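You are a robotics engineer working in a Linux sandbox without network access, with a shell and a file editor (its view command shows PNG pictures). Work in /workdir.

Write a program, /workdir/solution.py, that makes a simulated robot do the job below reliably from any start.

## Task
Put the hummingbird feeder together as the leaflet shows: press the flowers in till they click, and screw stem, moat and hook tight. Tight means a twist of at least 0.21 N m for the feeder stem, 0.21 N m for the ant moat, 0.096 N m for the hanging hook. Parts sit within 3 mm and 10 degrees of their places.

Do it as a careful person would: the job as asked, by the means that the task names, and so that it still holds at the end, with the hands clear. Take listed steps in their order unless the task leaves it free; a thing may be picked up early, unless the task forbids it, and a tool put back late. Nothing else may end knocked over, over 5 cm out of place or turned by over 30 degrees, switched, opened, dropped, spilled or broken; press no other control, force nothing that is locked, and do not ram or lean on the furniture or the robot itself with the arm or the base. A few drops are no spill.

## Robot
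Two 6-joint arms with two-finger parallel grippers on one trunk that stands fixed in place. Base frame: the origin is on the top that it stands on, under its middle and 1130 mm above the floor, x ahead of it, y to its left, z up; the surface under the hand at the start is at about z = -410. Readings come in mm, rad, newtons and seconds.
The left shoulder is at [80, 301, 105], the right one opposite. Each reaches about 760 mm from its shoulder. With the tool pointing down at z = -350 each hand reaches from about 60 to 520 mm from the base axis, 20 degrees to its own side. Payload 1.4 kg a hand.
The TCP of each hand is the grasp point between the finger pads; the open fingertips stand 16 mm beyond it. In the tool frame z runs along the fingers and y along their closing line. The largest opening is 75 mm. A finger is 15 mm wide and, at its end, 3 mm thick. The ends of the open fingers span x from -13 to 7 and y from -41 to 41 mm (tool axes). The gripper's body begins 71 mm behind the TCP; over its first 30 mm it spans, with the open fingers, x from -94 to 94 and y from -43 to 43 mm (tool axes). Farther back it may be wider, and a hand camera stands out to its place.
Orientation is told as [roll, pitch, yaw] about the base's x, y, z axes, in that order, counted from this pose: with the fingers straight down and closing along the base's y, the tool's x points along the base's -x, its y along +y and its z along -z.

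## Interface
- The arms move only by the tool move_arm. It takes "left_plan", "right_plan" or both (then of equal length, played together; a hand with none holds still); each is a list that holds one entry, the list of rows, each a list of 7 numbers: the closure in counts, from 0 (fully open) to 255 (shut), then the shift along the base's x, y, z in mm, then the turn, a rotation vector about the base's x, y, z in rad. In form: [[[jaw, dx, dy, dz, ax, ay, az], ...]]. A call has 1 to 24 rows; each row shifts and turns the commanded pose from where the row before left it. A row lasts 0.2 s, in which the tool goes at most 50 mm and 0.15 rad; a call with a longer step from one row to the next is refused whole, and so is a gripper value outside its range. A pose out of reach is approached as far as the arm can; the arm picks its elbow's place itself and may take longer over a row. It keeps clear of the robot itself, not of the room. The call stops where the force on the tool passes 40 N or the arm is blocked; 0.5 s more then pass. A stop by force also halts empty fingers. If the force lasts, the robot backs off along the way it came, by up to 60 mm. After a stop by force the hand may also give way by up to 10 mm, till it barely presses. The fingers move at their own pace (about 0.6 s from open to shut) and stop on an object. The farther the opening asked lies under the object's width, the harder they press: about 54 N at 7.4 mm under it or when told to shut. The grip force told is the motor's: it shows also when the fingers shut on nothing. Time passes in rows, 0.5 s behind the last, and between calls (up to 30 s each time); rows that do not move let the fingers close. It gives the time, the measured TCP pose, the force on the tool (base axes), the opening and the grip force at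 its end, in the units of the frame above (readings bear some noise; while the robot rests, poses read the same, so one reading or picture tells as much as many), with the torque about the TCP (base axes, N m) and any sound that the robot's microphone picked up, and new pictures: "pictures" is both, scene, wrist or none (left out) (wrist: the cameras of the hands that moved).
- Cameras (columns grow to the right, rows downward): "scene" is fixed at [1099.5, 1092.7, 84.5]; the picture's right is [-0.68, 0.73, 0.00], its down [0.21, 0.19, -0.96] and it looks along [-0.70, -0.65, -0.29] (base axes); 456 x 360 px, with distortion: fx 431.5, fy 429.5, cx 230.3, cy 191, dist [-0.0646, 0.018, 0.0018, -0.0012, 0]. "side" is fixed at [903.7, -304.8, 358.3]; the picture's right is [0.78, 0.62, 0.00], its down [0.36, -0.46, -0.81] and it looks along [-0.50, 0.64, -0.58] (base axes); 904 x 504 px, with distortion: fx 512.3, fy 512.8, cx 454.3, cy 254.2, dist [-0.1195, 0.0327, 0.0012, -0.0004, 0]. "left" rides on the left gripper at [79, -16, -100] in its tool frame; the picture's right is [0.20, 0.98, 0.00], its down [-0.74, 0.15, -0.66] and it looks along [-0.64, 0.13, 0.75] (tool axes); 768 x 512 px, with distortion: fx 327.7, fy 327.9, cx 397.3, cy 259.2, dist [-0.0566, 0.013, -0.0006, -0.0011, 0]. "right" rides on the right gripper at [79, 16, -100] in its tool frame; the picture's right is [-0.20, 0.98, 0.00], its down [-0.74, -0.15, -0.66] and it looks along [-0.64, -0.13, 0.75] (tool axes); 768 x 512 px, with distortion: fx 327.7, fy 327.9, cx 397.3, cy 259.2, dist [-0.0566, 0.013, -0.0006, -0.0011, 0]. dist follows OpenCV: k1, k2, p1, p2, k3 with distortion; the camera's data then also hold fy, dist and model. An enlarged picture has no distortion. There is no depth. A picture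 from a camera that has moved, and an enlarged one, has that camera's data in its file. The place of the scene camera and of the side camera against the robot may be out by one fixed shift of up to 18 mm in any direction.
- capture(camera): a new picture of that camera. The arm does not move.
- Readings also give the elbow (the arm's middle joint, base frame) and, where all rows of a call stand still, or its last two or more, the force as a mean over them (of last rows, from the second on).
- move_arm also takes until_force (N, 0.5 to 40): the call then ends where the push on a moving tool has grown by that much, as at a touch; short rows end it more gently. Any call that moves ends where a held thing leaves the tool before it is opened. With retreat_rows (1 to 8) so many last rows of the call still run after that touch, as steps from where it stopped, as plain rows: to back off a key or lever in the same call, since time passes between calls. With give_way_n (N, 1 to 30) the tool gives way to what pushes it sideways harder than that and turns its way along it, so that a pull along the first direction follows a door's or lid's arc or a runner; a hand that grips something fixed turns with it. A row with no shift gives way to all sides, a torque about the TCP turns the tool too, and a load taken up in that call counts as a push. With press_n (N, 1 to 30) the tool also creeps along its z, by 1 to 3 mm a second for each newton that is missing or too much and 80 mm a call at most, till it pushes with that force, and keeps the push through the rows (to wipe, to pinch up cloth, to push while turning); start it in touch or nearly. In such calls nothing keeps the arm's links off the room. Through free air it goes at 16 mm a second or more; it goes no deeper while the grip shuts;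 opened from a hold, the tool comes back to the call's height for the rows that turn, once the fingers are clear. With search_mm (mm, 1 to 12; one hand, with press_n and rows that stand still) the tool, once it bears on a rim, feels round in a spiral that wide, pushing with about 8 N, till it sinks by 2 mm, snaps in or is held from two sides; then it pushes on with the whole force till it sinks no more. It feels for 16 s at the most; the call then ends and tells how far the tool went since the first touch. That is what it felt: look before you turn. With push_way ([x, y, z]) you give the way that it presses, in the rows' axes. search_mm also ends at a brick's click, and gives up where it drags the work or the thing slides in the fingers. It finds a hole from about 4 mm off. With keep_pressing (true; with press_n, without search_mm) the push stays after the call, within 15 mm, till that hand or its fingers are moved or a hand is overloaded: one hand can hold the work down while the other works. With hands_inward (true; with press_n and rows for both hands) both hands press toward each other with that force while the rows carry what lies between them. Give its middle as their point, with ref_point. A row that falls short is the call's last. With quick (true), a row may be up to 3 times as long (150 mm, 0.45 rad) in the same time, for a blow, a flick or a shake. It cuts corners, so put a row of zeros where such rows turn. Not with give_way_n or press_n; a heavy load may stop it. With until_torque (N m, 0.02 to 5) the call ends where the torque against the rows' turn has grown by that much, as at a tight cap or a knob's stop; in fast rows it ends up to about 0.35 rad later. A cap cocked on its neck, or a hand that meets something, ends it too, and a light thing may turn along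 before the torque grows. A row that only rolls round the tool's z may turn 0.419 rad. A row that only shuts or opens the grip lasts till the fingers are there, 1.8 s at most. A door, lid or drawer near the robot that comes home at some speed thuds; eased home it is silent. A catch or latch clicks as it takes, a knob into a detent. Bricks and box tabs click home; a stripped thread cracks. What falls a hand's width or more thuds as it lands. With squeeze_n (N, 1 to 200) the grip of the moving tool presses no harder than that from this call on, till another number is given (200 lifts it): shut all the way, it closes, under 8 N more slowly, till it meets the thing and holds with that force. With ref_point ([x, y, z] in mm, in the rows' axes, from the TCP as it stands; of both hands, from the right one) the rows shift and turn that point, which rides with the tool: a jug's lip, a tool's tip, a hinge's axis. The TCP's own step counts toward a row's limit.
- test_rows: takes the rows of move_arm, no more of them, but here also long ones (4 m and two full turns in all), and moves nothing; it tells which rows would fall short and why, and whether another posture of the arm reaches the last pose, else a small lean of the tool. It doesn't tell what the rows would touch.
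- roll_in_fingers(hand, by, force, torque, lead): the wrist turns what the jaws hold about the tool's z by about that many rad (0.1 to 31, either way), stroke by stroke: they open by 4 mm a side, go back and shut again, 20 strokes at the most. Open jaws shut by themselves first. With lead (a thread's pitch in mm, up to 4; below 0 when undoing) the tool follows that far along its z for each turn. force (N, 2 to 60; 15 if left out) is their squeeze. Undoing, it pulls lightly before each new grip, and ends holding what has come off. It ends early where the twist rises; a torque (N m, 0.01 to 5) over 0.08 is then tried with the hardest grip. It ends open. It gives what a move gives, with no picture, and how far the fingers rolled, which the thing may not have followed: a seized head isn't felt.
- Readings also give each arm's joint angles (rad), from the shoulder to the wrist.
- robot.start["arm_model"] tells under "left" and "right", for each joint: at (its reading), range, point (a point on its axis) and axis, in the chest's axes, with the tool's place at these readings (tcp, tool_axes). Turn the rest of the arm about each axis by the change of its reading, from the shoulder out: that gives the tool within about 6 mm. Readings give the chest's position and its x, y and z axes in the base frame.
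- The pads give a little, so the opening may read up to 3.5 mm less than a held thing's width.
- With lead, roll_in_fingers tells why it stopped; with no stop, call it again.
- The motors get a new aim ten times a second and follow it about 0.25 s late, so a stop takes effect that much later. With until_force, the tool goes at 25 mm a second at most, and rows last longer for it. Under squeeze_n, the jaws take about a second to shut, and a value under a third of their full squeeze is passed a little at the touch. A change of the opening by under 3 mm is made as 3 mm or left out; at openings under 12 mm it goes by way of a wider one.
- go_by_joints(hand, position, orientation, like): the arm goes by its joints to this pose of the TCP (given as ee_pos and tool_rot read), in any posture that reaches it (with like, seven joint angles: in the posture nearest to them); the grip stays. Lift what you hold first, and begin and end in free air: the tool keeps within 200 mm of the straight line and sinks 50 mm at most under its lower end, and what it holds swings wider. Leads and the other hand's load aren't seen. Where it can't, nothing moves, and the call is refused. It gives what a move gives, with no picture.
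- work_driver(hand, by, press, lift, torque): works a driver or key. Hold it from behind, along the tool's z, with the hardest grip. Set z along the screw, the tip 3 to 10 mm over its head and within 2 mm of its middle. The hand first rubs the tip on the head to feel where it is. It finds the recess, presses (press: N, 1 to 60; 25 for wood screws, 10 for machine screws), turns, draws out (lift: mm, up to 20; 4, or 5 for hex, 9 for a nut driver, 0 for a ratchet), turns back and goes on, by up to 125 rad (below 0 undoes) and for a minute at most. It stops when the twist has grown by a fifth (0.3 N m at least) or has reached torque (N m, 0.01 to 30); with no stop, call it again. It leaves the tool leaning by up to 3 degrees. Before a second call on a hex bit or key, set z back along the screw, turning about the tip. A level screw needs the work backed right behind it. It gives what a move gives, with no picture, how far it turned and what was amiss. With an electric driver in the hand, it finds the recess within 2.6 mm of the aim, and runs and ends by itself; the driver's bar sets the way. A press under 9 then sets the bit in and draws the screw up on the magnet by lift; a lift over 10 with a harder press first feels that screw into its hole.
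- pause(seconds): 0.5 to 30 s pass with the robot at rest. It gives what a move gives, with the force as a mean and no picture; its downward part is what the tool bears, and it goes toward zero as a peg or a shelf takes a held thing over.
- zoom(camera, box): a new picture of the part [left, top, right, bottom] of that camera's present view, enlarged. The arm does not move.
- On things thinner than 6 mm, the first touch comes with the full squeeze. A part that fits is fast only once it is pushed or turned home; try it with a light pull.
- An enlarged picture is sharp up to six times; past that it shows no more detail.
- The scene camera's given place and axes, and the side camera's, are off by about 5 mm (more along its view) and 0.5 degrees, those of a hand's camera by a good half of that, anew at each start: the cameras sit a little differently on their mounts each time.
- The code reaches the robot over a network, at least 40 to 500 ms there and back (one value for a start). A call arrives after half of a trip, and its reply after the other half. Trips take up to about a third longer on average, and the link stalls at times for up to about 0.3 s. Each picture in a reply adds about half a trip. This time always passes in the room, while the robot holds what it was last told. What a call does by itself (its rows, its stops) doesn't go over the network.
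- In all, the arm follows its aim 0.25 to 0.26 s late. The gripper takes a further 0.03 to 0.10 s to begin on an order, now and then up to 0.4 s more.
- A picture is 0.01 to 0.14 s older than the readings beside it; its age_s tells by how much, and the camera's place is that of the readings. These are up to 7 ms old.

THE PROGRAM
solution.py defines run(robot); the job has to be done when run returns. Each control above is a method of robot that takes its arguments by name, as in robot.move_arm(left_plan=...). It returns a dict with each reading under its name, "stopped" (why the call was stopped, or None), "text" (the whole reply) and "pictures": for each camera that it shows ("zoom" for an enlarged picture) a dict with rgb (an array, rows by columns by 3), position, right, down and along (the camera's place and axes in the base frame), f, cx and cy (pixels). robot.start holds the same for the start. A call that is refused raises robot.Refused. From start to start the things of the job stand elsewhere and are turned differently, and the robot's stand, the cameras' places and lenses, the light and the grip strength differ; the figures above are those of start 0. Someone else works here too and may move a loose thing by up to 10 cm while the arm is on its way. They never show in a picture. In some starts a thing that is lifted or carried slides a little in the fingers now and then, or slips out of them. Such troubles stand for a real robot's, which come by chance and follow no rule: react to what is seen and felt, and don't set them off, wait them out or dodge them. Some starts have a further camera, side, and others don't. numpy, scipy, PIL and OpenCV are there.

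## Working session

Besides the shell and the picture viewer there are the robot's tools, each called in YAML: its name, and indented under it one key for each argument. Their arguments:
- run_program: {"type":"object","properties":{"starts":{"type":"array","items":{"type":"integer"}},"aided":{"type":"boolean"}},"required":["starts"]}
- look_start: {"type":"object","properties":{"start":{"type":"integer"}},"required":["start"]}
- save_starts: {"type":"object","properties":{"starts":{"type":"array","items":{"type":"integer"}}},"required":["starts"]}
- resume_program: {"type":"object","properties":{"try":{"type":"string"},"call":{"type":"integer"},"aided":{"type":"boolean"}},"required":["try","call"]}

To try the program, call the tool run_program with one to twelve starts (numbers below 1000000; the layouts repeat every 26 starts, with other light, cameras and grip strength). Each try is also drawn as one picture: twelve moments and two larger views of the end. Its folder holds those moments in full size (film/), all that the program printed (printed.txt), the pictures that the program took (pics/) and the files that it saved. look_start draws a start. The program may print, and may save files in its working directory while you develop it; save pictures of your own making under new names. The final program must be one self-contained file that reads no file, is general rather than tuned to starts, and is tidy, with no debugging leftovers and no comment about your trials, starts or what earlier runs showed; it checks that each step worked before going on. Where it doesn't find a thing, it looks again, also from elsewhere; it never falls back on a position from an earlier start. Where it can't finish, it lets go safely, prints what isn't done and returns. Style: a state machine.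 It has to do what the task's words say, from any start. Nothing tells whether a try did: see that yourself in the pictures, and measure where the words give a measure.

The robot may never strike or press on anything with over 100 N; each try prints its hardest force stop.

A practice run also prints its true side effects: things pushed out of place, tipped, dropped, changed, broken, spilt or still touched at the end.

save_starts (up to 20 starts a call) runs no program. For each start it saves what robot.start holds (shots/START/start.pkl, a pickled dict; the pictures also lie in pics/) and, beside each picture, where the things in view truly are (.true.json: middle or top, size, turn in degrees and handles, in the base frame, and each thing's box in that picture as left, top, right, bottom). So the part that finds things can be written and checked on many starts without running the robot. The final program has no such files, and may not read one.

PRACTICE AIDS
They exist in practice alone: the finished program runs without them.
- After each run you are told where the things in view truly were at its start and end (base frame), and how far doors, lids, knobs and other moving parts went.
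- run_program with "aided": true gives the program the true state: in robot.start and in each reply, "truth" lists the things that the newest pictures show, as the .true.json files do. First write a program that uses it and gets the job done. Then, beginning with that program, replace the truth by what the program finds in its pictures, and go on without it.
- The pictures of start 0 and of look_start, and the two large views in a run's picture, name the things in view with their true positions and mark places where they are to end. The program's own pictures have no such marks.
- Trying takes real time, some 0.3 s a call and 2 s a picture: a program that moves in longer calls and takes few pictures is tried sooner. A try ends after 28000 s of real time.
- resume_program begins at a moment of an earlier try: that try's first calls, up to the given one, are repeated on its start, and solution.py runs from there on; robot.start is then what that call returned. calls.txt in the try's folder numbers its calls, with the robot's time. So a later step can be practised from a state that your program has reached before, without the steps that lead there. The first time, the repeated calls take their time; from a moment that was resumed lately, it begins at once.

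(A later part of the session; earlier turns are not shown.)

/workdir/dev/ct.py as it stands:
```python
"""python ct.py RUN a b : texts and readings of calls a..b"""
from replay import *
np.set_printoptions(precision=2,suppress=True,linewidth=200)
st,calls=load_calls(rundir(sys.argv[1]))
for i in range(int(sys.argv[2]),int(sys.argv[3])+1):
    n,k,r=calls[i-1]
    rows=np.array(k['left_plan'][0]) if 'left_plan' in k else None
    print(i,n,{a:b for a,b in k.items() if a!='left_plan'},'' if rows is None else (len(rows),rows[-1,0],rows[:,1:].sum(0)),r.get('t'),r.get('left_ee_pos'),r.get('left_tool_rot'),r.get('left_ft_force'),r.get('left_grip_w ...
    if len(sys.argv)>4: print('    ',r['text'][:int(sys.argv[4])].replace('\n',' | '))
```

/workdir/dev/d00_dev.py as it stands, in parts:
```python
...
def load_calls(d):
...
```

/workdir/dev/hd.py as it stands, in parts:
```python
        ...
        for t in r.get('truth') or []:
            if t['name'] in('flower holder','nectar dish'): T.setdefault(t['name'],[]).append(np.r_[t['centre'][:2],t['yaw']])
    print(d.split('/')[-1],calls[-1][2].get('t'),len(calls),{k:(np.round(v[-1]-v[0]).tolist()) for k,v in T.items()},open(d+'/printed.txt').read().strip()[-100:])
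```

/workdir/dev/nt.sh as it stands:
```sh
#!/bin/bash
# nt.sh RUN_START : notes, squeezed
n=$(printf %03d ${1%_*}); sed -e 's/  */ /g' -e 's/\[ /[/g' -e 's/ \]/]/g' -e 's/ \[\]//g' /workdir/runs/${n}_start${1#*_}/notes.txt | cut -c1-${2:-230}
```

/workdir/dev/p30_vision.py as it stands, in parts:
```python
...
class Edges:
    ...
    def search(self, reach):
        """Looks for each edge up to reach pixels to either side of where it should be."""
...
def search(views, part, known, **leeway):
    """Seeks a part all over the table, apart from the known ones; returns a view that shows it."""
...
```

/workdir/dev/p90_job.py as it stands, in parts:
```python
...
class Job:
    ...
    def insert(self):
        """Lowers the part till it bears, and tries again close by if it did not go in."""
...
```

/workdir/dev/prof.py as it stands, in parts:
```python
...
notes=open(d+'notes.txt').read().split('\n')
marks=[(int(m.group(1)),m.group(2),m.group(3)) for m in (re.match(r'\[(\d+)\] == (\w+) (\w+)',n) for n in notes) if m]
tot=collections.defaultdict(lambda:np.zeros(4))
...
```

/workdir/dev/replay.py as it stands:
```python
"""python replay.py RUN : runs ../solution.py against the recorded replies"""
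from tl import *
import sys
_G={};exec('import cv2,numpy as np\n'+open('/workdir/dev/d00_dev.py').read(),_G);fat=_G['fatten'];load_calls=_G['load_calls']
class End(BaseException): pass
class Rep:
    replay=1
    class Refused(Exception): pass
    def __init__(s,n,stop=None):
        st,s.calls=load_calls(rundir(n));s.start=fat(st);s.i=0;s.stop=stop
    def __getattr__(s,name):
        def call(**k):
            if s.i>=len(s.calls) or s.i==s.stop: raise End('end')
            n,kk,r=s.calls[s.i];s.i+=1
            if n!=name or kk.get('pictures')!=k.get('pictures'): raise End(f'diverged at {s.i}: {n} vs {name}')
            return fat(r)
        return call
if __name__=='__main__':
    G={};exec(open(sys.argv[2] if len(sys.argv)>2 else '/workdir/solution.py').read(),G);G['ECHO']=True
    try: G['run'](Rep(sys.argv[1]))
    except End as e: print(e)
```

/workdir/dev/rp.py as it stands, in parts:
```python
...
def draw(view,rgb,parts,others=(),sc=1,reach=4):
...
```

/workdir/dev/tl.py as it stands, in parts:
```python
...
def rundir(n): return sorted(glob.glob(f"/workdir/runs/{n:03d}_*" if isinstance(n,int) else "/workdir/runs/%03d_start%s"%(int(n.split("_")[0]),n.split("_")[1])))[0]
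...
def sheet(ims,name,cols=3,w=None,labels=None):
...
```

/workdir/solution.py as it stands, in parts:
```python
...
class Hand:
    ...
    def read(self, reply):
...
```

```bash
cd /workdir/dev; ./nt.sh 23_15 150 | awk -F'[][]' '$2>=527 && $2<=562' | grep -v -E "== (CHOOSE|RECOVER)"; echo ...; ./nt.sh 23_24 150 | awk -F'[][]' '$2>=515 && $2<=555' | grep -v -E "down|== (CHOOSE|RECOVER)"; echo ...;  ./nt.sh 23_17 150 | awk -F'[][]' '$2>=84 && $2<=98' | grep -v -E "== (CHOOSE|RECOVER)"
```

```text
[527] feeder 0 False 10 0.68 1031 [1.61 -2.26 0.] -3.72 T(342 326 z0 y103 t0)
[527] check 0.88 [-2.55 2.08 0.] [1.26 -1.19] 0.24 T(342 326 z52 y-49 t0) T(342 326 z0 y103 t0)
[527] == APPROACH shade
[530] down [-1.87 -1.96 0.78] [0. 0. 0. 0. 0. 0.] [-1. 1. -1. -1. -1. -1.]
[531] look 80 [-0.98 0.05 -0.07] 0.00 yaw 0.00 tilt 15.00 T(320 730 z0 y99 t0)
[532] down [0.66 3.33 1.03] [-0. -1. 1. 6. 2. 0.] [-1. 1. -1. 1. -1. -1.]
[533] look 25 [-0.29 0.12 -0.49] -0.00 yaw 0.00 tilt 15.00 T(320 730 z0 y99 t0)
[533] == GRASP shade
[534] down [0.37 0.55 -0.58] [-2. 5. -12. 12. 2. -2.] [-1. 1. -1. 1. -1. -1.]
[535] at grasp [-4.16 -6.85 -10.14] T(320 730 z0 y99 t0)
[536] closed 0.00 T(320 730 z0 y99 t0)
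[536] SETBACK the fingers missed the shade
[540] == APPROACH shade
[542] down [-1.59 -4.61 -1.98] [-2. 8. -12. 12. 3. -1.] [-1. 1. -1. -1. -1. -1.]
[543] look 80 [-0.11 -0.2 0.26] -0.00 yaw 0.00 tilt 15.00 T(320 730 z0 y99 t0)
[544] down [1.65 2.34 0.71] [-0. 8. -6. 12. 3. -2.] [-1. 1. -1. 1. -1. -1.]
[545] look 25 [0.98 -0.13 -0.24] -0.00 yaw 0.00 tilt 15.00 T(320 730 z0 y99 t0)
[545] == GRASP shade
[546] down [0.99 0.46 0.17] [-0. 9. -11. 12. 2. -3.] [-1. 1. -1. 1. -1. -1.]
[547] at grasp [-3.25 -6.52 -9.25] T(320 730 z0 y99 t0)
[548] closed 0.00 T(320 730 z0 y99 t0)
[548] SETBACK the fingers missed the shade
[552] == APPROACH shade
[554] down [-0.82 -0.92 -1.31] [0. 9. -9. 9. 2. -4.] [-1. 1. -1. -1. -1. -1.]
[555] look 80 [0.39 -1. 0.14] -0.00 yaw 0.00 tilt 15.00 T(321 729 z0 y99 t0)
[556] down [1.07 1.34 -0.1] [-0. 11. -12. 12. 1. -4.] [-1. 1. -1. 1. -1. -1.]
[557] look 25 [0.01 0.24 -0.22] -0.00 yaw 0.00 tilt 15.00 T(321 729 z0 y99 t0)
[557] == GRASP shade
[558] down [1.55 1.17 1.16] [0. 12. -12. 12. 3. -2.] [-1. 1. -1. 1. -1. -1.]
[559] down [0.36 0.7 1.21] [1. 11. -12. 11. 3. -1.] [-1. 1. -1. 1. -1. -1.]
[560] at grasp [-7.56 -13.42 -15.5] T(321 729 z0 y99 t0)
[561] closed 0.00 T(321 729 z0 y99 t0)
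[561] SETBACK the fingers missed the shade
...
[519] look 80 [0.01 2.26 0.44] 0.00 yaw 104.88 tilt -0.00 T(353 686 z0 y82 t0)
[521] look 25 [-0.21 -0.48 0.1] 0.00 yaw 104.88 tilt -0.00 T(353 686 z0 y82 t0)
[521] == GRASP shade
[523] at grasp [-3.33 -5.85 -6.96] T(353 686 z0 y82 t0)
[524] closed 0.00 T(353 686 z0 y82 t0)
[524] SETBACK the fingers missed the shade
[528] == APPROACH shade
[532] look 80 [0.04 0.53 0.09] 0.00 yaw 104.88 tilt -0.00 T(353 686 z0 y82 t0)
[534] look 25 [0.08 -0.69 -0.02] 0.00 yaw 104.88 tilt -0.00 T(353 686 z0 y82 t0)
[534] == GRASP shade
[536] at grasp [-2.32 -4.86 -5.91] T(353 686 z0 y82 t0)
[537] closed 0.00 T(353 686 z0 y82 t0)
[537] SETBACK the fingers missed the shade
[541] == APPROACH shade
[544] look 80 [0.09 0.89 0.2] 0.00 yaw 104.88 tilt -0.00 T(353 686 z0 y82 t0)
[546] look 25 [-0.05 -0.91 -0.12] 0.00 yaw 104.88 tilt -0.00 T(353 686 z0 y82 t0)
[546] == GRASP shade
[548] at grasp [0.36 0.19 -1.1] T(353 686 z0 y82 t0)
[549] closed 24.60 T(355 689 z3 y82 t0)
[551] held 3 0.96 [0.48 -0.45 0.04] [0.35 0.97] T(353 687 z42 y82 t0) [356.09 680.81 39.27]
[551] == CARRY shade
[555] held 3 0.96 [-0.04 0. 0.03] [-0.13 -0.11] T(325 303 z172 y-77 t1) [325.18 297.55 172.14]
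[555] feeder 0 False 10 0.00 0 [0. 0. 0.] -0.00 T(328 303 z0 y90 t0)
[555] feeder 0 False 11 0.86 96 [-0.16 1.31 0.] 0.04 T(328 303 z0 y90 t0)
[555] == INSERT shade
...
[84] down [1.75 0.08 0.08] [1. 3. -3. 4. 0. 3.] [-1. 1. -1. 1. -1. -1.]
[85] down [2.08 -0.75 0.33] [1. 4. -6. 5. 1. 3.] [-1. 1. -1. 1. -1. -1.]
[86] down [-0.46 0.24 -0.16] [1. 4. -9. 4. 2. 4.] [-1. 1. -1. 1. -1. -1.]
[87] at grasp [0.5 -0.16 -0.04] T(514 146 z0 y96 t0)
[88] closed 24.80 T(514 147 z0 y96 t0)
[90] held 3 0.52 [0.91 -0.94 0.] [-0.42 -0.01] T(514 147 z38 y96 t1) [507.06 137.03 40.61]
[90] held 12 0.99 [-0.29 0.2 2.47] [0.03 -0.03] T(514 147 z38 y96 t1) [505.86 138.17 43.08]
[90] == CARRY guard
[92] down [0.87 0.22 1.59] [1. 3. -4. 1. 2. 3.] [-1. 1. -1. -1. -1. -1.]
[93] held 3 0.95 [-0.2 -0.09 0.] [0.13 -0.23] T(312 346 z85 y126 t0) [302.08 339.79 82.39]
[93] feeder 0 False 1 0.76 39 [2.65 0.11 -0.] -0.00 T(313 346 z0 y71 t0)
[93] feeder 0 False 2 0.43 353 [0.38 1.17 -0.03] 0.00 T(313 346 z0 y71 t0)
[93] feeder 20 False 1 0.41 43 [2.01 0.21 -0.] 0.00 T(313 346 z0 y71 t0)
[93] feeder 20 False 2 0.36 299 [0.6 1.03 -0.03] 0.00 T(313 346 z0 y71 t0)
[93] feeder 115.00 False 1 0.41 43 [2.01 0.21 -0.] 0.00 T(313 346 z0 y71 t0)
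[93] feeder 115.00 False 2 0.36 299 [0.6 1.03 -0.03] 0.00 T(313 346 z0 y71 t0)
[93] SETBACK the feeder is not where it was
[95] == CARRY guard
[96] down [-0.49 -0.31 0.7] [1. -0. -3. 3. 3. 3.] [-1. 1. -1. -1. -1. -1.]
[97] held 3 0.94 [-0.18 -0.05 -0.] [0.04 -0.31] T(313 347 z85 y125 t1) [303.52 340.44 83.28]
[97] feeder 0 False 1 0.42 42 [1.13 -0.27 -0.01] 0.00 T(313 346 z0 y71 t0)
[97] feeder 0 False 2 0.39 305 [0.76 1.13 -0.03] 0.00 T(313 346 z0 y71 t0)
[97] feeder 20 False 1 0.45 56 [1.41 -0.19 -0.01] -0.00 T(313 346 z0 y71 t0)
[97] feeder 20 False 2 0.37 284 [1.14 1.07 -0.04] 0.00 T(313 346 z0 y71 t0)
[97] feeder 115.00 False 1 0.45 56 [1.41 -0.19 -0.01] -0.00 T(313 346 z0 y71 t0)
[97] feeder 115.00 False 2 0.37 284 [1.14 1.07 -0.04] 0.00 T(313 346 z0 y71 t0)
[97] SETBACK the feeder is not where it was
```

```bash
cd /workdir/dev; cat > ins.py <<'E'
"""python ins.py RUNNO : per part: grasp tilt, insertion attempts, true lateral error at the first attempt"""
import sys,glob,re,numpy as np
for d in sorted(glob.glob('/workdir/runs/%03d_*'%int(sys.argv[1])),key=lambda d:int(d.split('start')[1])):
    out=[];cur=None;dish=None;tilt=0
    for l in open(d+'/notes.txt'):
        m=re.search(r'look 25 .* tilt (-?[\d.]+)',l)
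        if m: tilt=float(m.group(1))
        m=re.search(r'== INSERT (\w+)',l)
        if m and not(cur and cur['open']): cur=dict(k=m.group(1),tilt=tilt,n=0,open=True,e=None,last=999);out.append(cur)
        if re.search(r'== (RELEASE|PRESS|CHOOSE)',l) and cur: cur['open']=False
        m=re.search(r'feeder .* T\((-?\d+) (-?\d+)',l)
        if m: dish=np.array(m.groups(),float)
        m=re.search(r'lower \(.*?\) ([\d.]+) \[(.*?)\] T\((-?\d+) (-?\d+) z(-?\d+)',l)
        if m and cur:
            h=float(m.group(1))
            if h>cur['last']-0.5 or cur['n']==0: cur['n']+=1
            cur['last']=h
            if cur['e'] is None: cur['e']=np.array(m.groups()[2:4],float)-dish
            cur['dz']=float(m.group(2).split()[2])-float(m.group(5))
    print(d.split('start')[1],' '.join(("f%d"%c['n'] if c['k']=='flower' else "%s[t%d n%d e%d dz%+.0f]"%(c['k'][:2],c['tilt'],c['n'],round(np.hypot(*c['e'])),c['dz'])) for c in out if c['e'] is not None))
E
python ins.py 23
```

```text
12 ri[t0 n1 e0 dz-2] gu[t15 n1 e0 dz-0] co[t0 n1 e0 dz+1] f4 f2 f2 f2 f2 f3 st[t0 n1 e1 dz+3] sh[t20 n1 e2 dz-0] mo[t35 n1 e7 dz-4]
13 ri[t0 n1 e2 dz-2] gu[t10 n1 e1 dz-3] co[t0 n1 e2 dz-0] f3 f2 f3 f2 f1 f1 st[t0 n1 e2 dz-1] sh[t25 n3 e4 dz-0] mo[t25 n1 e2 dz-2] ho[t10 n1 e1 dz-0]
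14 ri[t0 n1 e1 dz-2] gu[t0 n2 e2 dz-1] co[t0 n1 e1 dz-1] f2 f4 f2 f4 f2 f2 st[t0 n1 e1 dz-1] sh[t20 n1 e1 dz+1] mo[t25 n2 e5 dz-1] ho[t15 n1 e3 dz-2]
15 ri[t0 n1 e1 dz-3] gu[t10 n1 e1 dz-1] co[t0 n1 e1 dz-0] f1 f2 f1 f1 f1 f1 st[t0 n1 e1 dz-1]
16 ri[t0 n1 e2 dz-4] gu[t10 n1 e2 dz-2] co[t0 n1 e1 dz-1] f4 f1 f2 f1 f1 f1 st[t0 n1 e2 dz-3] sh[t30 n1 e2 dz-1] mo[t0 n1 e1 dz-3] ho[t10 n1 e0 dz-1]
17 ri[t0 n1 e2 dz-7]
18 ri[t0 n1 e2 dz-4] gu[t10 n2 e1 dz-1] co[t0 n1 e1 dz+0] f4 f2 f1 f1 f2 f2 st[t0 n1 e0 dz-0] sh[t25 n1 e2 dz+0] mo[t25 n2 e2 dz-1] ho[t10 n1 e1 dz+1]
19 ri[t0 n1 e2 dz-2] gu[t15 n1 e1 dz-2] co[t0 n1 e1 dz+0] f4 f2 f2 f4 f3 f5 st[t5 n1 e1 dz-1] sh[t20 n1 e1 dz-0] mo[t30 n1 e2 dz-2] ho[t10 n1 e0 dz-0]
20 ri[t0 n1 e1 dz-2] gu[t15 n1 e1 dz-0] co[t0 n1 e2 dz+1] f3 f6 f1 f1 f1 f1 st[t5 n1 e1 dz-2] sh[t20 n1 e1 dz+1] mo[t25 n1 e3 dz-3] ho[t10 n1 e1 dz-0]
21 ri[t0 n1 e1 dz-5] gu[t15 n1 e0 dz-0] co[t0 n1 e1 dz+0] f1 f10 f1 f1 f2 f2 st[t0 n1 e0 dz-2] sh[t25 n1 e1 dz+1] mo[t5 n1 e1 dz-1] ho[t15 n1 e1 dz-1]
22 ri[t0 n1 e0 dz-4] gu[t0 n1 e2 dz-1] co[t0 n1 e2 dz+1] f1 f2 f1 f1 f1 f1 st[t10 n1 e2 dz-1] sh[t15 n1 e2 dz+1] mo[t15 n1 e1 dz-3] ho[t-5 n1 e0 dz-1]
24 ri[t0 n1 e1 dz-3] gu[t0 n1 e0 dz-1] co[t0 n1 e1 dz-0] f2 f2 f2 f1 f1 f1 st[t0 n1 e1 dz-1] sh[t0 n1 e1 dz-1] mo[t15 n1 e1 dz-2] ho[t15 n1 e1 dz-1]
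```

```bash
cd /workdir/dev; cat > /tmp/e1.py <<'E'
import sys,re;sys.path.insert(0,'/workdir/dev')
from replay import *
np.set_printoptions(precision=2,suppress=True,linewidth=200)
for d in sorted(glob.glob('/workdir/runs/023_*')):
    st,calls=load_calls(d);k=None
    for l in open(d+'/notes.txt'):
        m=re.search(r'== GRASP (\w+)',l)
        if m: k=m.group(1)
        m=re.search(r'\[(\d+)\] at grasp \[(.*?)\]',l)
        if m and k=='shade':
            r=calls[int(m.group(1))-1][2]
            print(d[-7:],m.group(1),np.array(m.group(2).split(),float),'elbow',r['left_elbow'],'q',np.array(r['left_joint angles'])[[0,1,3,4]],'F',r['left_ft_force'],'tcp',r['left_ee_pos'])
print(st['arm_model']['left'])
E
python /tmp/e1.py; python ct.py 23_15 631 631 300 | tail -1; ls ../runs/023_start15/film
```

```text
start12 654 [-0.37 -0.22  0.45] elbow [236.9, 513.0, 43.0] q [-0.88  1.81  0.75  0.29] F [-2.1, -1.2, 1.9] tcp [371.6, 677.7, -370.4]
start13 558 [-0.86 -1.26  0.55] elbow [205.9, 537.9, 52.9] q [-1.02  1.77  0.82  0.07] F [-0.6, -1.6, 2.2] tcp [333.4, 756.6, -357.1]
start14 602 [-0.02 -0.06  0.73] elbow [227.2, 520.1, 42.1] q [-0.92  1.81  0.74  0.26] F [-1.8, -1.9, 2.0] tcp [360.1, 700.0, -368.4]
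start15 535 [ -4.16  -6.85 -10.14] elbow [199.8, 537.9, 42.0] q [-1.04  1.81  0.63  0.38] F [-2.3, -2.9, 3.7] tcp [314.0, 745.4, -349.1]
start15 547 [-3.25 -6.52 -9.25] elbow [200.0, 537.8, 42.0] q [-1.04  1.81  0.64  0.38] F [-2.4, -3.6, 3.4] tcp [314.0, 744.7, -350.0]
start15 560 [ -7.56 -13.42 -15.5 ] elbow [200.0, 537.9, 41.8] q [-1.04  1.81  0.61  0.39] F [0.4, -0.7, 1.1] tcp [318.9, 750.9, -343.7]
start15 573 [ -7.59 -13.29 -15.07] elbow [200.0, 538.0, 42.1] q [-1.04  1.81  0.61  0.39] F [-2.1, -4.0, 3.2] tcp [318.8, 750.7, -344.1]
start15 588 [ 0.54  1.27 -2.14] elbow [201.2, 538.0, 42.0] q [-1.03  1.81  0.67  0.36] F [-0.5, -2.7, 2.1] tcp [311.3, 735.6, -357.5]
start15 602 [-10.18 -17.3  -21.75] elbow [202.1, 536.9, 42.1] q [-1.03  1.81  0.58  0.41] F [-2.5, -4.6, 4.1] tcp [324.2, 755.3, -337.2]
start15 616 [-12.44 -20.56 -23.37] elbow [202.0, 537.0, 42.0] q [-1.03  1.81  0.57  0.4 ] F [-3.1, -5.1, 4.8] tcp [327.0, 758.4, -335.6]
start15 629 [-13.65 -22.15 -27.5 ] elbow [202.0, 537.0, 41.8] q [-1.03  1.81  0.56  0.42] F [-4.1, -5.6, 6.1] tcp [327.9, 760.4, -331.4]
start16 551 [0.62 0.72 1.08] elbow [246.1, 498.0, 25.0] q [-0.81  1.88  0.61  0.09] F [-2.6, -1.8, 2.5] tcp [439.0, 712.4, -359.0]
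start18 560 [-0.01 -0.49  0.68] elbow [206.0, 533.1, 37.0] q [-1.01  1.83  0.7   0.18] F [-0.6, -1.6, 1.5] tcp [339.6, 745.0, -366.0]
start19 612 [ 0.56 -0.09  0.79] elbow [207.0, 535.0, 46.0] q [-1.01  1.8   0.76  0.26] F [-0.7, -1.6, 0.8] tcp [320.4, 724.1, -366.6]
start20 540 [0.57 1.82 0.32] elbow [201.9, 536.9, 41.9] q [-1.03  1.81  0.7   0.26] F [-0.4, -2.7, 3.0] tcp [323.3, 740.4, -361.2]
start21 584 [ 0.16 -0.35 -0.3 ] elbow [226.8, 520.0, 42.0] q [-0.92  1.81  0.71  0.13] F [-2.0, -2.7, 1.7] tcp [380.2, 733.8, -357.3]
start22 509 [0.86 0.27 0.5 ] elbow [193.1, 545.1, 52.9] q [-1.07  1.77  0.77  0.28] F [-0.4, -1.4, 1.9] tcp [298.5, 740.9, -357.6]
start24 523 [-3.33 -5.85 -6.96] elbow [204.0, 534.1, 36.9] q [-1.02  1.83  0.62  0.66] F [-2.7, -4.2, 4.9] tcp [348.0, 699.6, -355.9]
start24 536 [-2.32 -4.86 -5.91] elbow [203.9, 533.9, 38.1] q [-1.02  1.83  0.63  0.66] F [-1.0, -2.8, 3.1] tcp [347.0, 698.3, -356.7]
start24 548 [ 0.36  0.19 -1.1 ] elbow [204.9, 533.9, 38.0] q [-1.02  1.83  0.66  0.64] F [-1.7, -2.1, 2.8] tcp [344.3, 693.4, -361.7]
{'at': [0.03246, -0.09931, 0.0, 1.94971, 1.29626, 1.56259, 0.03229], 'range': [[-2.58309, 3.01942], [-1.53589, 2.05949], [0.0, 0.0], [0.03491, 3.05433], [-1.53589, 1.53589], [0.03491, 3.10669], [-2.05949, 2.05949]], 'point': [[60.0, 300.0, -40.9], [80.0, 299.3, 0.0], [80.0, 299.3, 0.0], [53.8, 300.2, 262.7], [305.7, 292.0, 252.8], [344.8, 290.8, 178.6], [305.2, 291.8, 143.5]], 'axis': [[0.0, 0.0, -1.0], [0.0324, 0.9995, 0.0], [0.0, 0.0, 0.0], [0.0324, 0.9995, 0.0], [0.0324, 0.9995, 0.0], [0.9995, -0.0324, -0.0052], [0.0054, 0.008, 1.0]], 'slides': [False, False, False, False, False, False, False], 'tcp': [260.5, 290.7, 12.7], 'tool_axes': [[-1.0, 0.0001, 0.0054], [0.0, 1.0, -0.008], [-0.0054, -0.008, -1.0]]}
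     t: 1202.9 | left_ee_pos: [354.2, 792.6, -286.9] | left_tool_rot: [0.044, -0.445, 0.983] | left_ft_force: [0.1, 0.4, -0.3] | left_ft_torque: [-0.01, 0.0, 0.02] | left_grip_width: 0.0 | left_grasp_force: 44.7 | left_joint angles: [-1.021, 1.791, 0.0, 0.421, 0.483, 1.597, -0.035] | left_elbow: [205.0, 537.0, 47.0] | rig
00_0s.png
01_40s.png
02_78s.png
03_147s.png
04_208s.png
05_289s.png
06_404s.png
07_558s.png
08_770s.png
09_911s.png
10_1072s.png
11_1207s.png
```

```bash
cd /workdir/dev; cat > /tmp/b1.py <<'E'
import sys;sys.path.insert(0,'/workdir/dev')
from replay import *
import rp
ims=[]
for run,stop in (('23_17',93),('23_16',101)):
    G={};exec(open(rundir(run)+'/solution.py').read(),G)
    J=G['Job'];r=Rep(run,stop);spy=G['Spy'](r);job=J(spy)
    B=G['Bench'];old=B.see_feeder;got={}
    def sf(s,view,held=(),close=False):
        got.update(view=view,held=held,bench=s);return old(s,view,held,close)
    B.see_feeder=sf
    try: job.run()
    except End: pass
    rgb=list(fat(r.calls[stop-1][2])['pictures'].values())[0]['rgb']
    ims+= [cv2.resize(rgb,None,fx=2,fy=2,interpolation=cv2.INTER_CUBIC)[100:800,330:1330],rp.draw(got['view'],rgb,got['bench'].feeder,got['held'],2)[100:800,330:1330]]
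sheet(ims,'s1',2,800)
E
python /tmp/b1.py; ./nt.sh 23_16 130 | awk -F'[][]' '$2>=98 && $2<=114' | grep feeder
```

```text
[99] feeder 0 False 1 0.78 42 [2.06 -0.04 -0.] -0.00 T(319 356 z0 y55 t0)
[99] feeder 0 False 2 0.41 452 [-0.08 -0.36 -0.04] -0.00 T(319 356 z0 y55 t0)
[99] feeder 20 False 1 0.78 42 [2.06 -0.04 -0.] -0.00 T(319 356 z0 y55 t0)
[99] feeder 20 False 2 0.41 452 [-0.08 -0.36 -0.04] -0.00 T(319 356 z0 y55 t0)
[99] feeder 115.00 False 1 0.78 42 [2.06 -0.04 -0.] -0.00 T(319 356 z0 y55 t0)
[99] feeder 115.00 False 2 0.41 452 [-0.08 -0.36 -0.04] -0.00 T(319 356 z0 y55 t0)
[101] feeder 0 False 1 0.80 36 [2.74 0.03 -0.] -0.00 T(319 356 z0 y55 t0)
[101] feeder 0 False 2 0.48 408 [0.26 -0.16 -0.03] -0.00 T(319 356 z0 y55 t0)
[101] feeder 20 False 1 0.80 36 [2.74 0.03 -0.] -0.00 T(319 356 z0 y55 t0)
[101] feeder 20 False 2 0.48 408 [0.26 -0.16 -0.03] -0.00 T(319 356 z0 y55 t0)
[101] feeder 115.00 False 1 0.80 36 [2.74 0.03 -0.] -0.00 T(319 356 z0 y55 t0)
[101] feeder 115.00 False 2 0.48 408 [0.26 -0.16 -0.03] -0.00 T(319 356 z0 y55 t0)
[101] SETBACK the feeder is not where it was
[105] feeder 0 False 1 0.86 36 [2.91 0.13 -0.] -0.00 T(319 356 z0 y55 t0)
[105] feeder 0 False 2 0.49 417 [0.45 0.05 -0.03] -0.00 T(319 356 z0 y55 t0)
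[105] feeder 20 False 1 0.46 53 [1.86 -0.27 -0.01] 0.00 T(319 356 z0 y55 t0)
[105] feeder 20 False 2 0.48 408 [0.45 0.08 -0.03] -0.00 T(319 356 z0 y55 t0)
[105] feeder 115.00 False 1 0.46 53 [1.86 -0.27 -0.01] 0.00 T(319 356 z0 y55 t0)
[105] feeder 115.00 False 2 0.48 408 [0.45 0.08 -0.03] -0.00 T(319 356 z0 y55 t0)
[105] SETBACK the feeder is not where it was
[109] feeder 0 False 1 0.85 33 [2.57 0.06 -0.] 0.00 T(319 356 z0 y55 t0)
[109] feeder 0 False 2 0.54 481 [0.38 0.03 -0.03] -0.00 T(319 356 z0 y55 t0)
[111] feeder 0 False 1 0.51 39 [2.01 -0.46 -0.] -0.00 T(319 356 z0 y55 t0)
[111] feeder 0 False 2 0.41 432 [-0.09 -0.43 -0.05] -0.00 T(319 356 z0 y55 t0)
[111] feeder 20 False 1 0.35 49 [1.34 -0.45 -0.01] -0.00 T(319 356 z0 y55 t0)
[111] feeder 20 False 2 0.42 444 [-0.08 -0.43 -0.05] -0.00 T(319 356 z0 y55 t0)
[111] feeder 115.00 False 1 0.35 49 [1.34 -0.45 -0.01] -0.00 T(319 356 z0 y55 t0)
[111] feeder 115.00 False 2 0.42 444 [-0.08 -0.43 -0.05] -0.00 T(319 356 z0 y55 t0)
[113] feeder 0 False 1 0.87 39 [2.12 0.05 -0.] -0.00 T(319 356 z0 y55 t0)
[113] feeder 0 False 2 0.50 450 [0.03 -0. -0.03] -0.00 T(319 356 z0 y55 t0)
```

View /workdir/pics/s1.png

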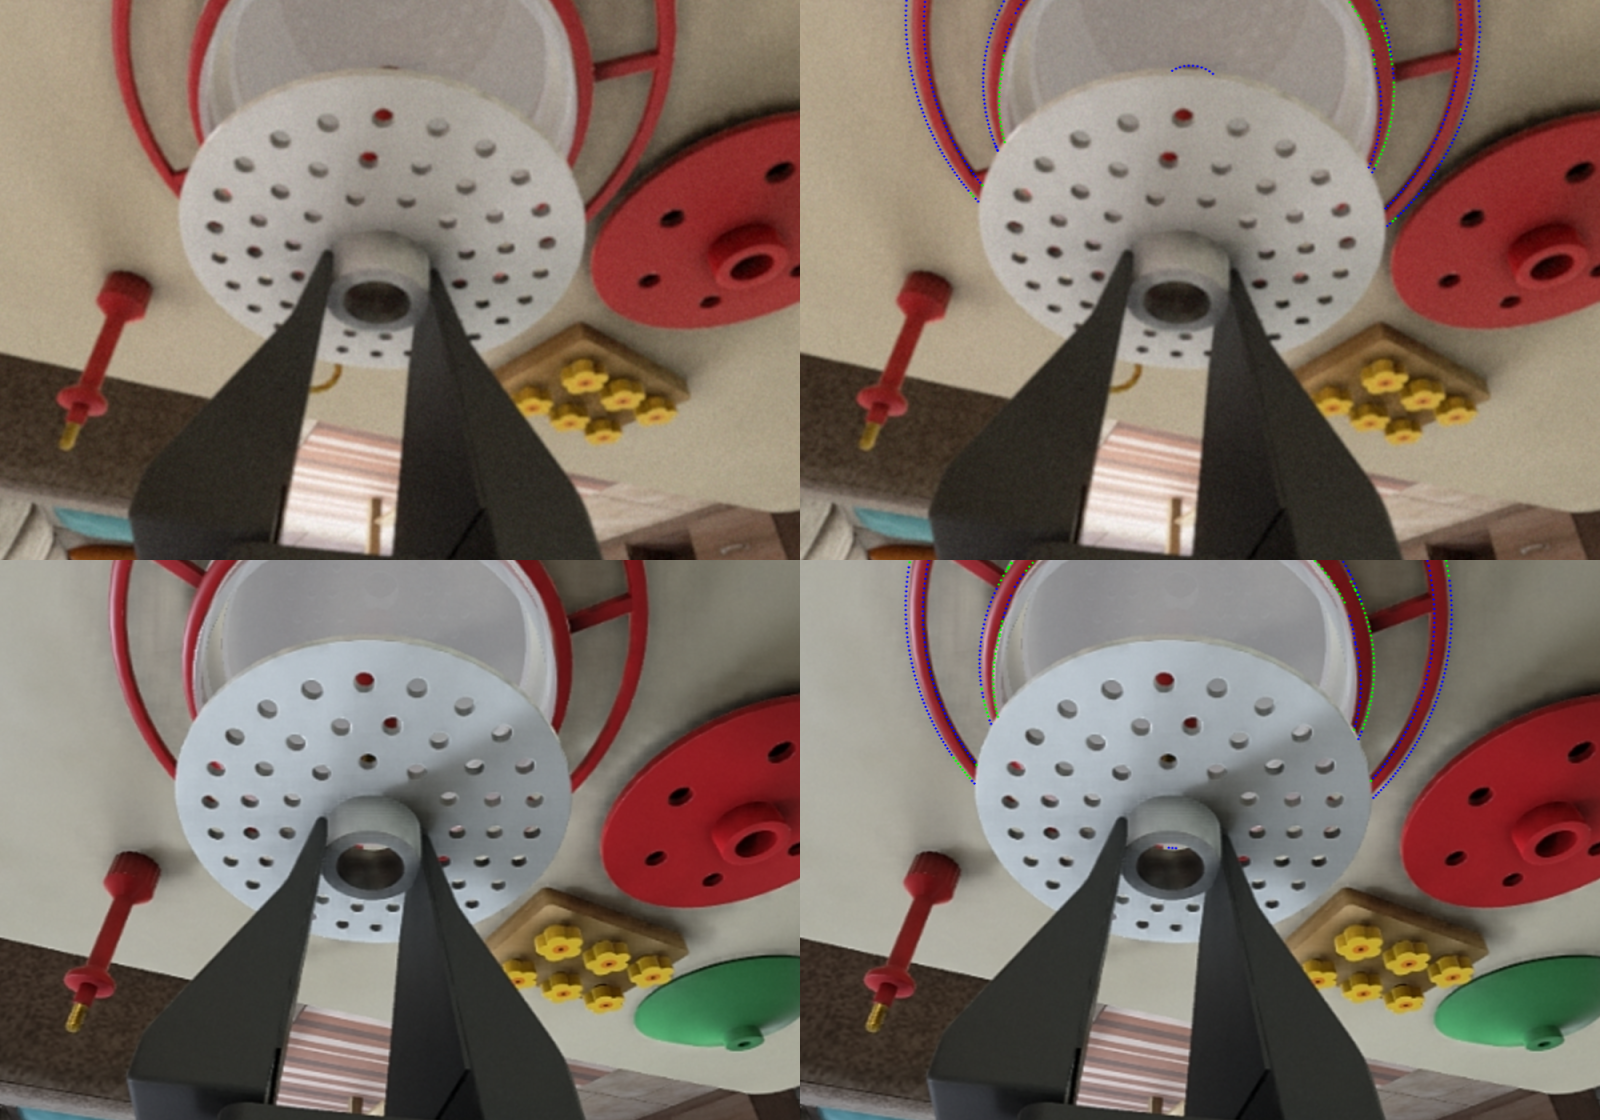

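```bash
cd /workdir/dev; ./nt.sh 23_19 150 | awk -F'[][]' '$2>=150 && $2<=200' | grep -v -E "== (CHOOSE|RECOVER)|down|press"; cat > /tmp/h2.py <<'E'
import sys;sys.path.insert(0,'/workdir/dev')
from replay import *
import re
np.set_printoptions(precision=1,suppress=True,linewidth=200)
for run in sys.argv[1:]:
    st,calls=load_calls(rundir(run))
    marks=[(int(m.group(1)),m.group(2)[:4]+' '+m.group(3)[:2]) for m in (re.match(r'\[(\d+)\] == (\w+) (\w+)',n) for n in open(rundir(run)+'/notes.txt')) if m]
    last=None;tot={}
    for i,(n,k,r) in enumerate(calls):
        for t in r.get('truth') or []:
            if t['name']=='nectar dish':
                p=np.r_[t['centre'][:2],t['yaw']]
                if last is not None:
                    s=[m[1] for m in marks if m[0]<=i][-1:] or ['']
                    tot[s[0]]=tot.get(s[0],0)+p-last
                last=p
    print(run,' '.join('%s%s'%(k,v.astype(int).tolist()) for k,v in tot.items() if np.abs(v).max()>2.5).replace(', ',','))
E
python /tmp/h2.py 23_13 23_14 23_16 23_18 23_19 23_20 23_21 23_22 23_24
```

```text
[150] held 3 0.92 [-0.17 -0.54 -0.] [0.01 -0.26] T(424 542 z47 y92 t0) [431.84 535.63 47.57]
[150] == CARRY flower
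[153] held 3 0.99 [0.11 0.09 -0.] [0.21 -0.34] T(413 327 z82 y55 t0) [418.34 321.37 82.76]
[153] feeder 0 False 3 0.86 414 [-0.34 1.08 0.02] 0.38 T(370 336 z0 y68 t0)
[153] == INSERT flower
[155] held 3 0.99 [0.16 0. -0.01] [-0.04 -0.2] T(412 329 z45 y55 t1) [417.53 323.85 46.46]
[155] feeder 0 False 3 0.58 330 [0. -0. 0.04] -0.09 T(370 336 z0 y68 t0)
[156] feeder 0 True 3 0.65 78 [0.75 0.01 0.] -0.02 T(370 336 z0 y68 t0)
[161] lower (0, 0) 36.00 [-0.06 0.03 40.] T(412 330 z38 y56 t1) 
[164] held 3 0.97 [1.94 0.02 0.] [0.03 -0.12] T(413 329 z47 y56 t1) [420.03 323.88 46.59]
[164] feeder 0 False 3 0.49 276 [-0.25 0.35 0.04] 0.08 T(370 336 z0 y68 t0)
[164] feeder 0 False 4 0.67 825 [-1.37 0.09 -0.02] -0.13 T(370 336 z0 y68 t0)
[165] feeder 0 True 3 0.64 69 [1.66 -0.1 0.01] -0.02 T(370 336 z0 y68 t0)
[168] lower (0, 0) 36.00 [0.76 -0.63 37.69] T(411 329 z38 y55 t1) 
[169] lower (0, 0) 32.67 [0.88 -0.57 37.52] T(411 329 z38 y55 t1) 
[172] held 3 0.99 [-0.32 0.03 -0.] [0.05 -0.45] T(408 329 z47 y55 t1) [415.64 323.86 46.86]
[172] feeder 0 False 3 0.60 366 [-1.15 0.18 0.03] 0.09 T(370 336 z0 y68 t0)
[173] feeder 0 True 3 0.95 108 [0.04 -0.04 0.] -0.01 T(370 336 z0 y68 t0)
[175] lower (1.3, 0) 36.00 [3.77 0.28 38.92] T(413 330 z39 y55 t1) 
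[178] held 3 0.99 [1.29 -0.62 0.] [0.08 -0.14] T(412 329 z49 y56 t1) [419.72 323.68 48.28]
[178] feeder 0 False 3 0.59 342 [0.23 -0.36 0.03] 0.47 T(370 336 z0 y68 t0)
[179] feeder 0 True 3 0.66 93 [0.71 0.41 0.] -0.02 T(370 336 z0 y68 t0)
[184] lower (-1.3, 0) 36.00 [0.03 0.48 36.86] T(409 330 z37 y55 t1) 
[185] lower (-1.3, 0) 32.67 [-0.71 0.32 32.78] T(409 330 z33 y55 t2) 
[186] lower (-1.3, 0) 29.33 [-0.61 0.42 29.52] T(409 330 z30 y55 t2) 
[187] lower (-1.3, 0) 26.00 [-0.07 0.14 29.22] T(409 330 z30 y55 t2) 
[187] == PRESS flower
[191] ! ['heard: snap']
[192] == RELEASE flower
[195] == CHECK flower
[196] feeder 0 False 4 0.87 618 [-0.15 0.06 0.01] 0.34 T(370 336 z0 y68 t0)
[196] check 0.99 [-0.07 -0.04 0.] [0.01 0.19] 0.71 T(409 330 z29 y55 t0) T(370 336 z0 y68 t0)
[196] == APPROACH flower
[200] look 80 [0.37 0.08 -0.09] 21.41 yaw 9.68 tilt 15.00 T(424 505 z5 y93 t0)
23_13 PRES fl[-5,-2,0] SCRE st[7,4,-1] TIGH st[0,0,-3] SCRE mo[5,4,-3] TIGH mo[-1,0,-4] SCRE ho[8,2,-2]
23_14 SCRE st[1,-13,-10] SCRE mo[-3,-9,-9] TIGH mo[0,-3,-4]
23_16 PRES fl[-13,-3,1] SCRE mo[0,3,-3] TIGH mo[-1,0,-4] SCRE ho[5,3,-3]
23_18 INSE gu[-3,0,0] PRES fl[-7,-1,1] SCRE st[-3,-2,-2] SCRE mo[1,-2,-4] SCRE ho[1,0,-4]
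23_19 SCRE st[3,2,-2] SCRE mo[6,1,2] TIGH mo[-2,-3,-5] SCRE ho[5,-1,-1] TIGH ho[3,0,-2]
23_20 PRES fl[-3,-1,0] TIGH st[1,0,-3] SCRE mo[3,3,-1] TIGH mo[0,-2,-4] SCRE ho[8,3,-3]
23_21 INSE fl[4,1,-1] PRES fl[-9,-3,1] SCRE st[4,0,-1] TIGH st[0,-1,-3] SCRE mo[4,2,-2] TIGH mo[1,1,-3]
23_22 SCRE st[8,1,0] TIGH st[0,0,-3] SCRE mo[6,4,-1] TIGH mo[0,0,-3] SCRE ho[7,5,-4]
23_24 PRES fl[-5,0,1] TIGH st[1,0,-3] SCRE mo[0,3,-2] TIGH mo[0,1,-4]
```

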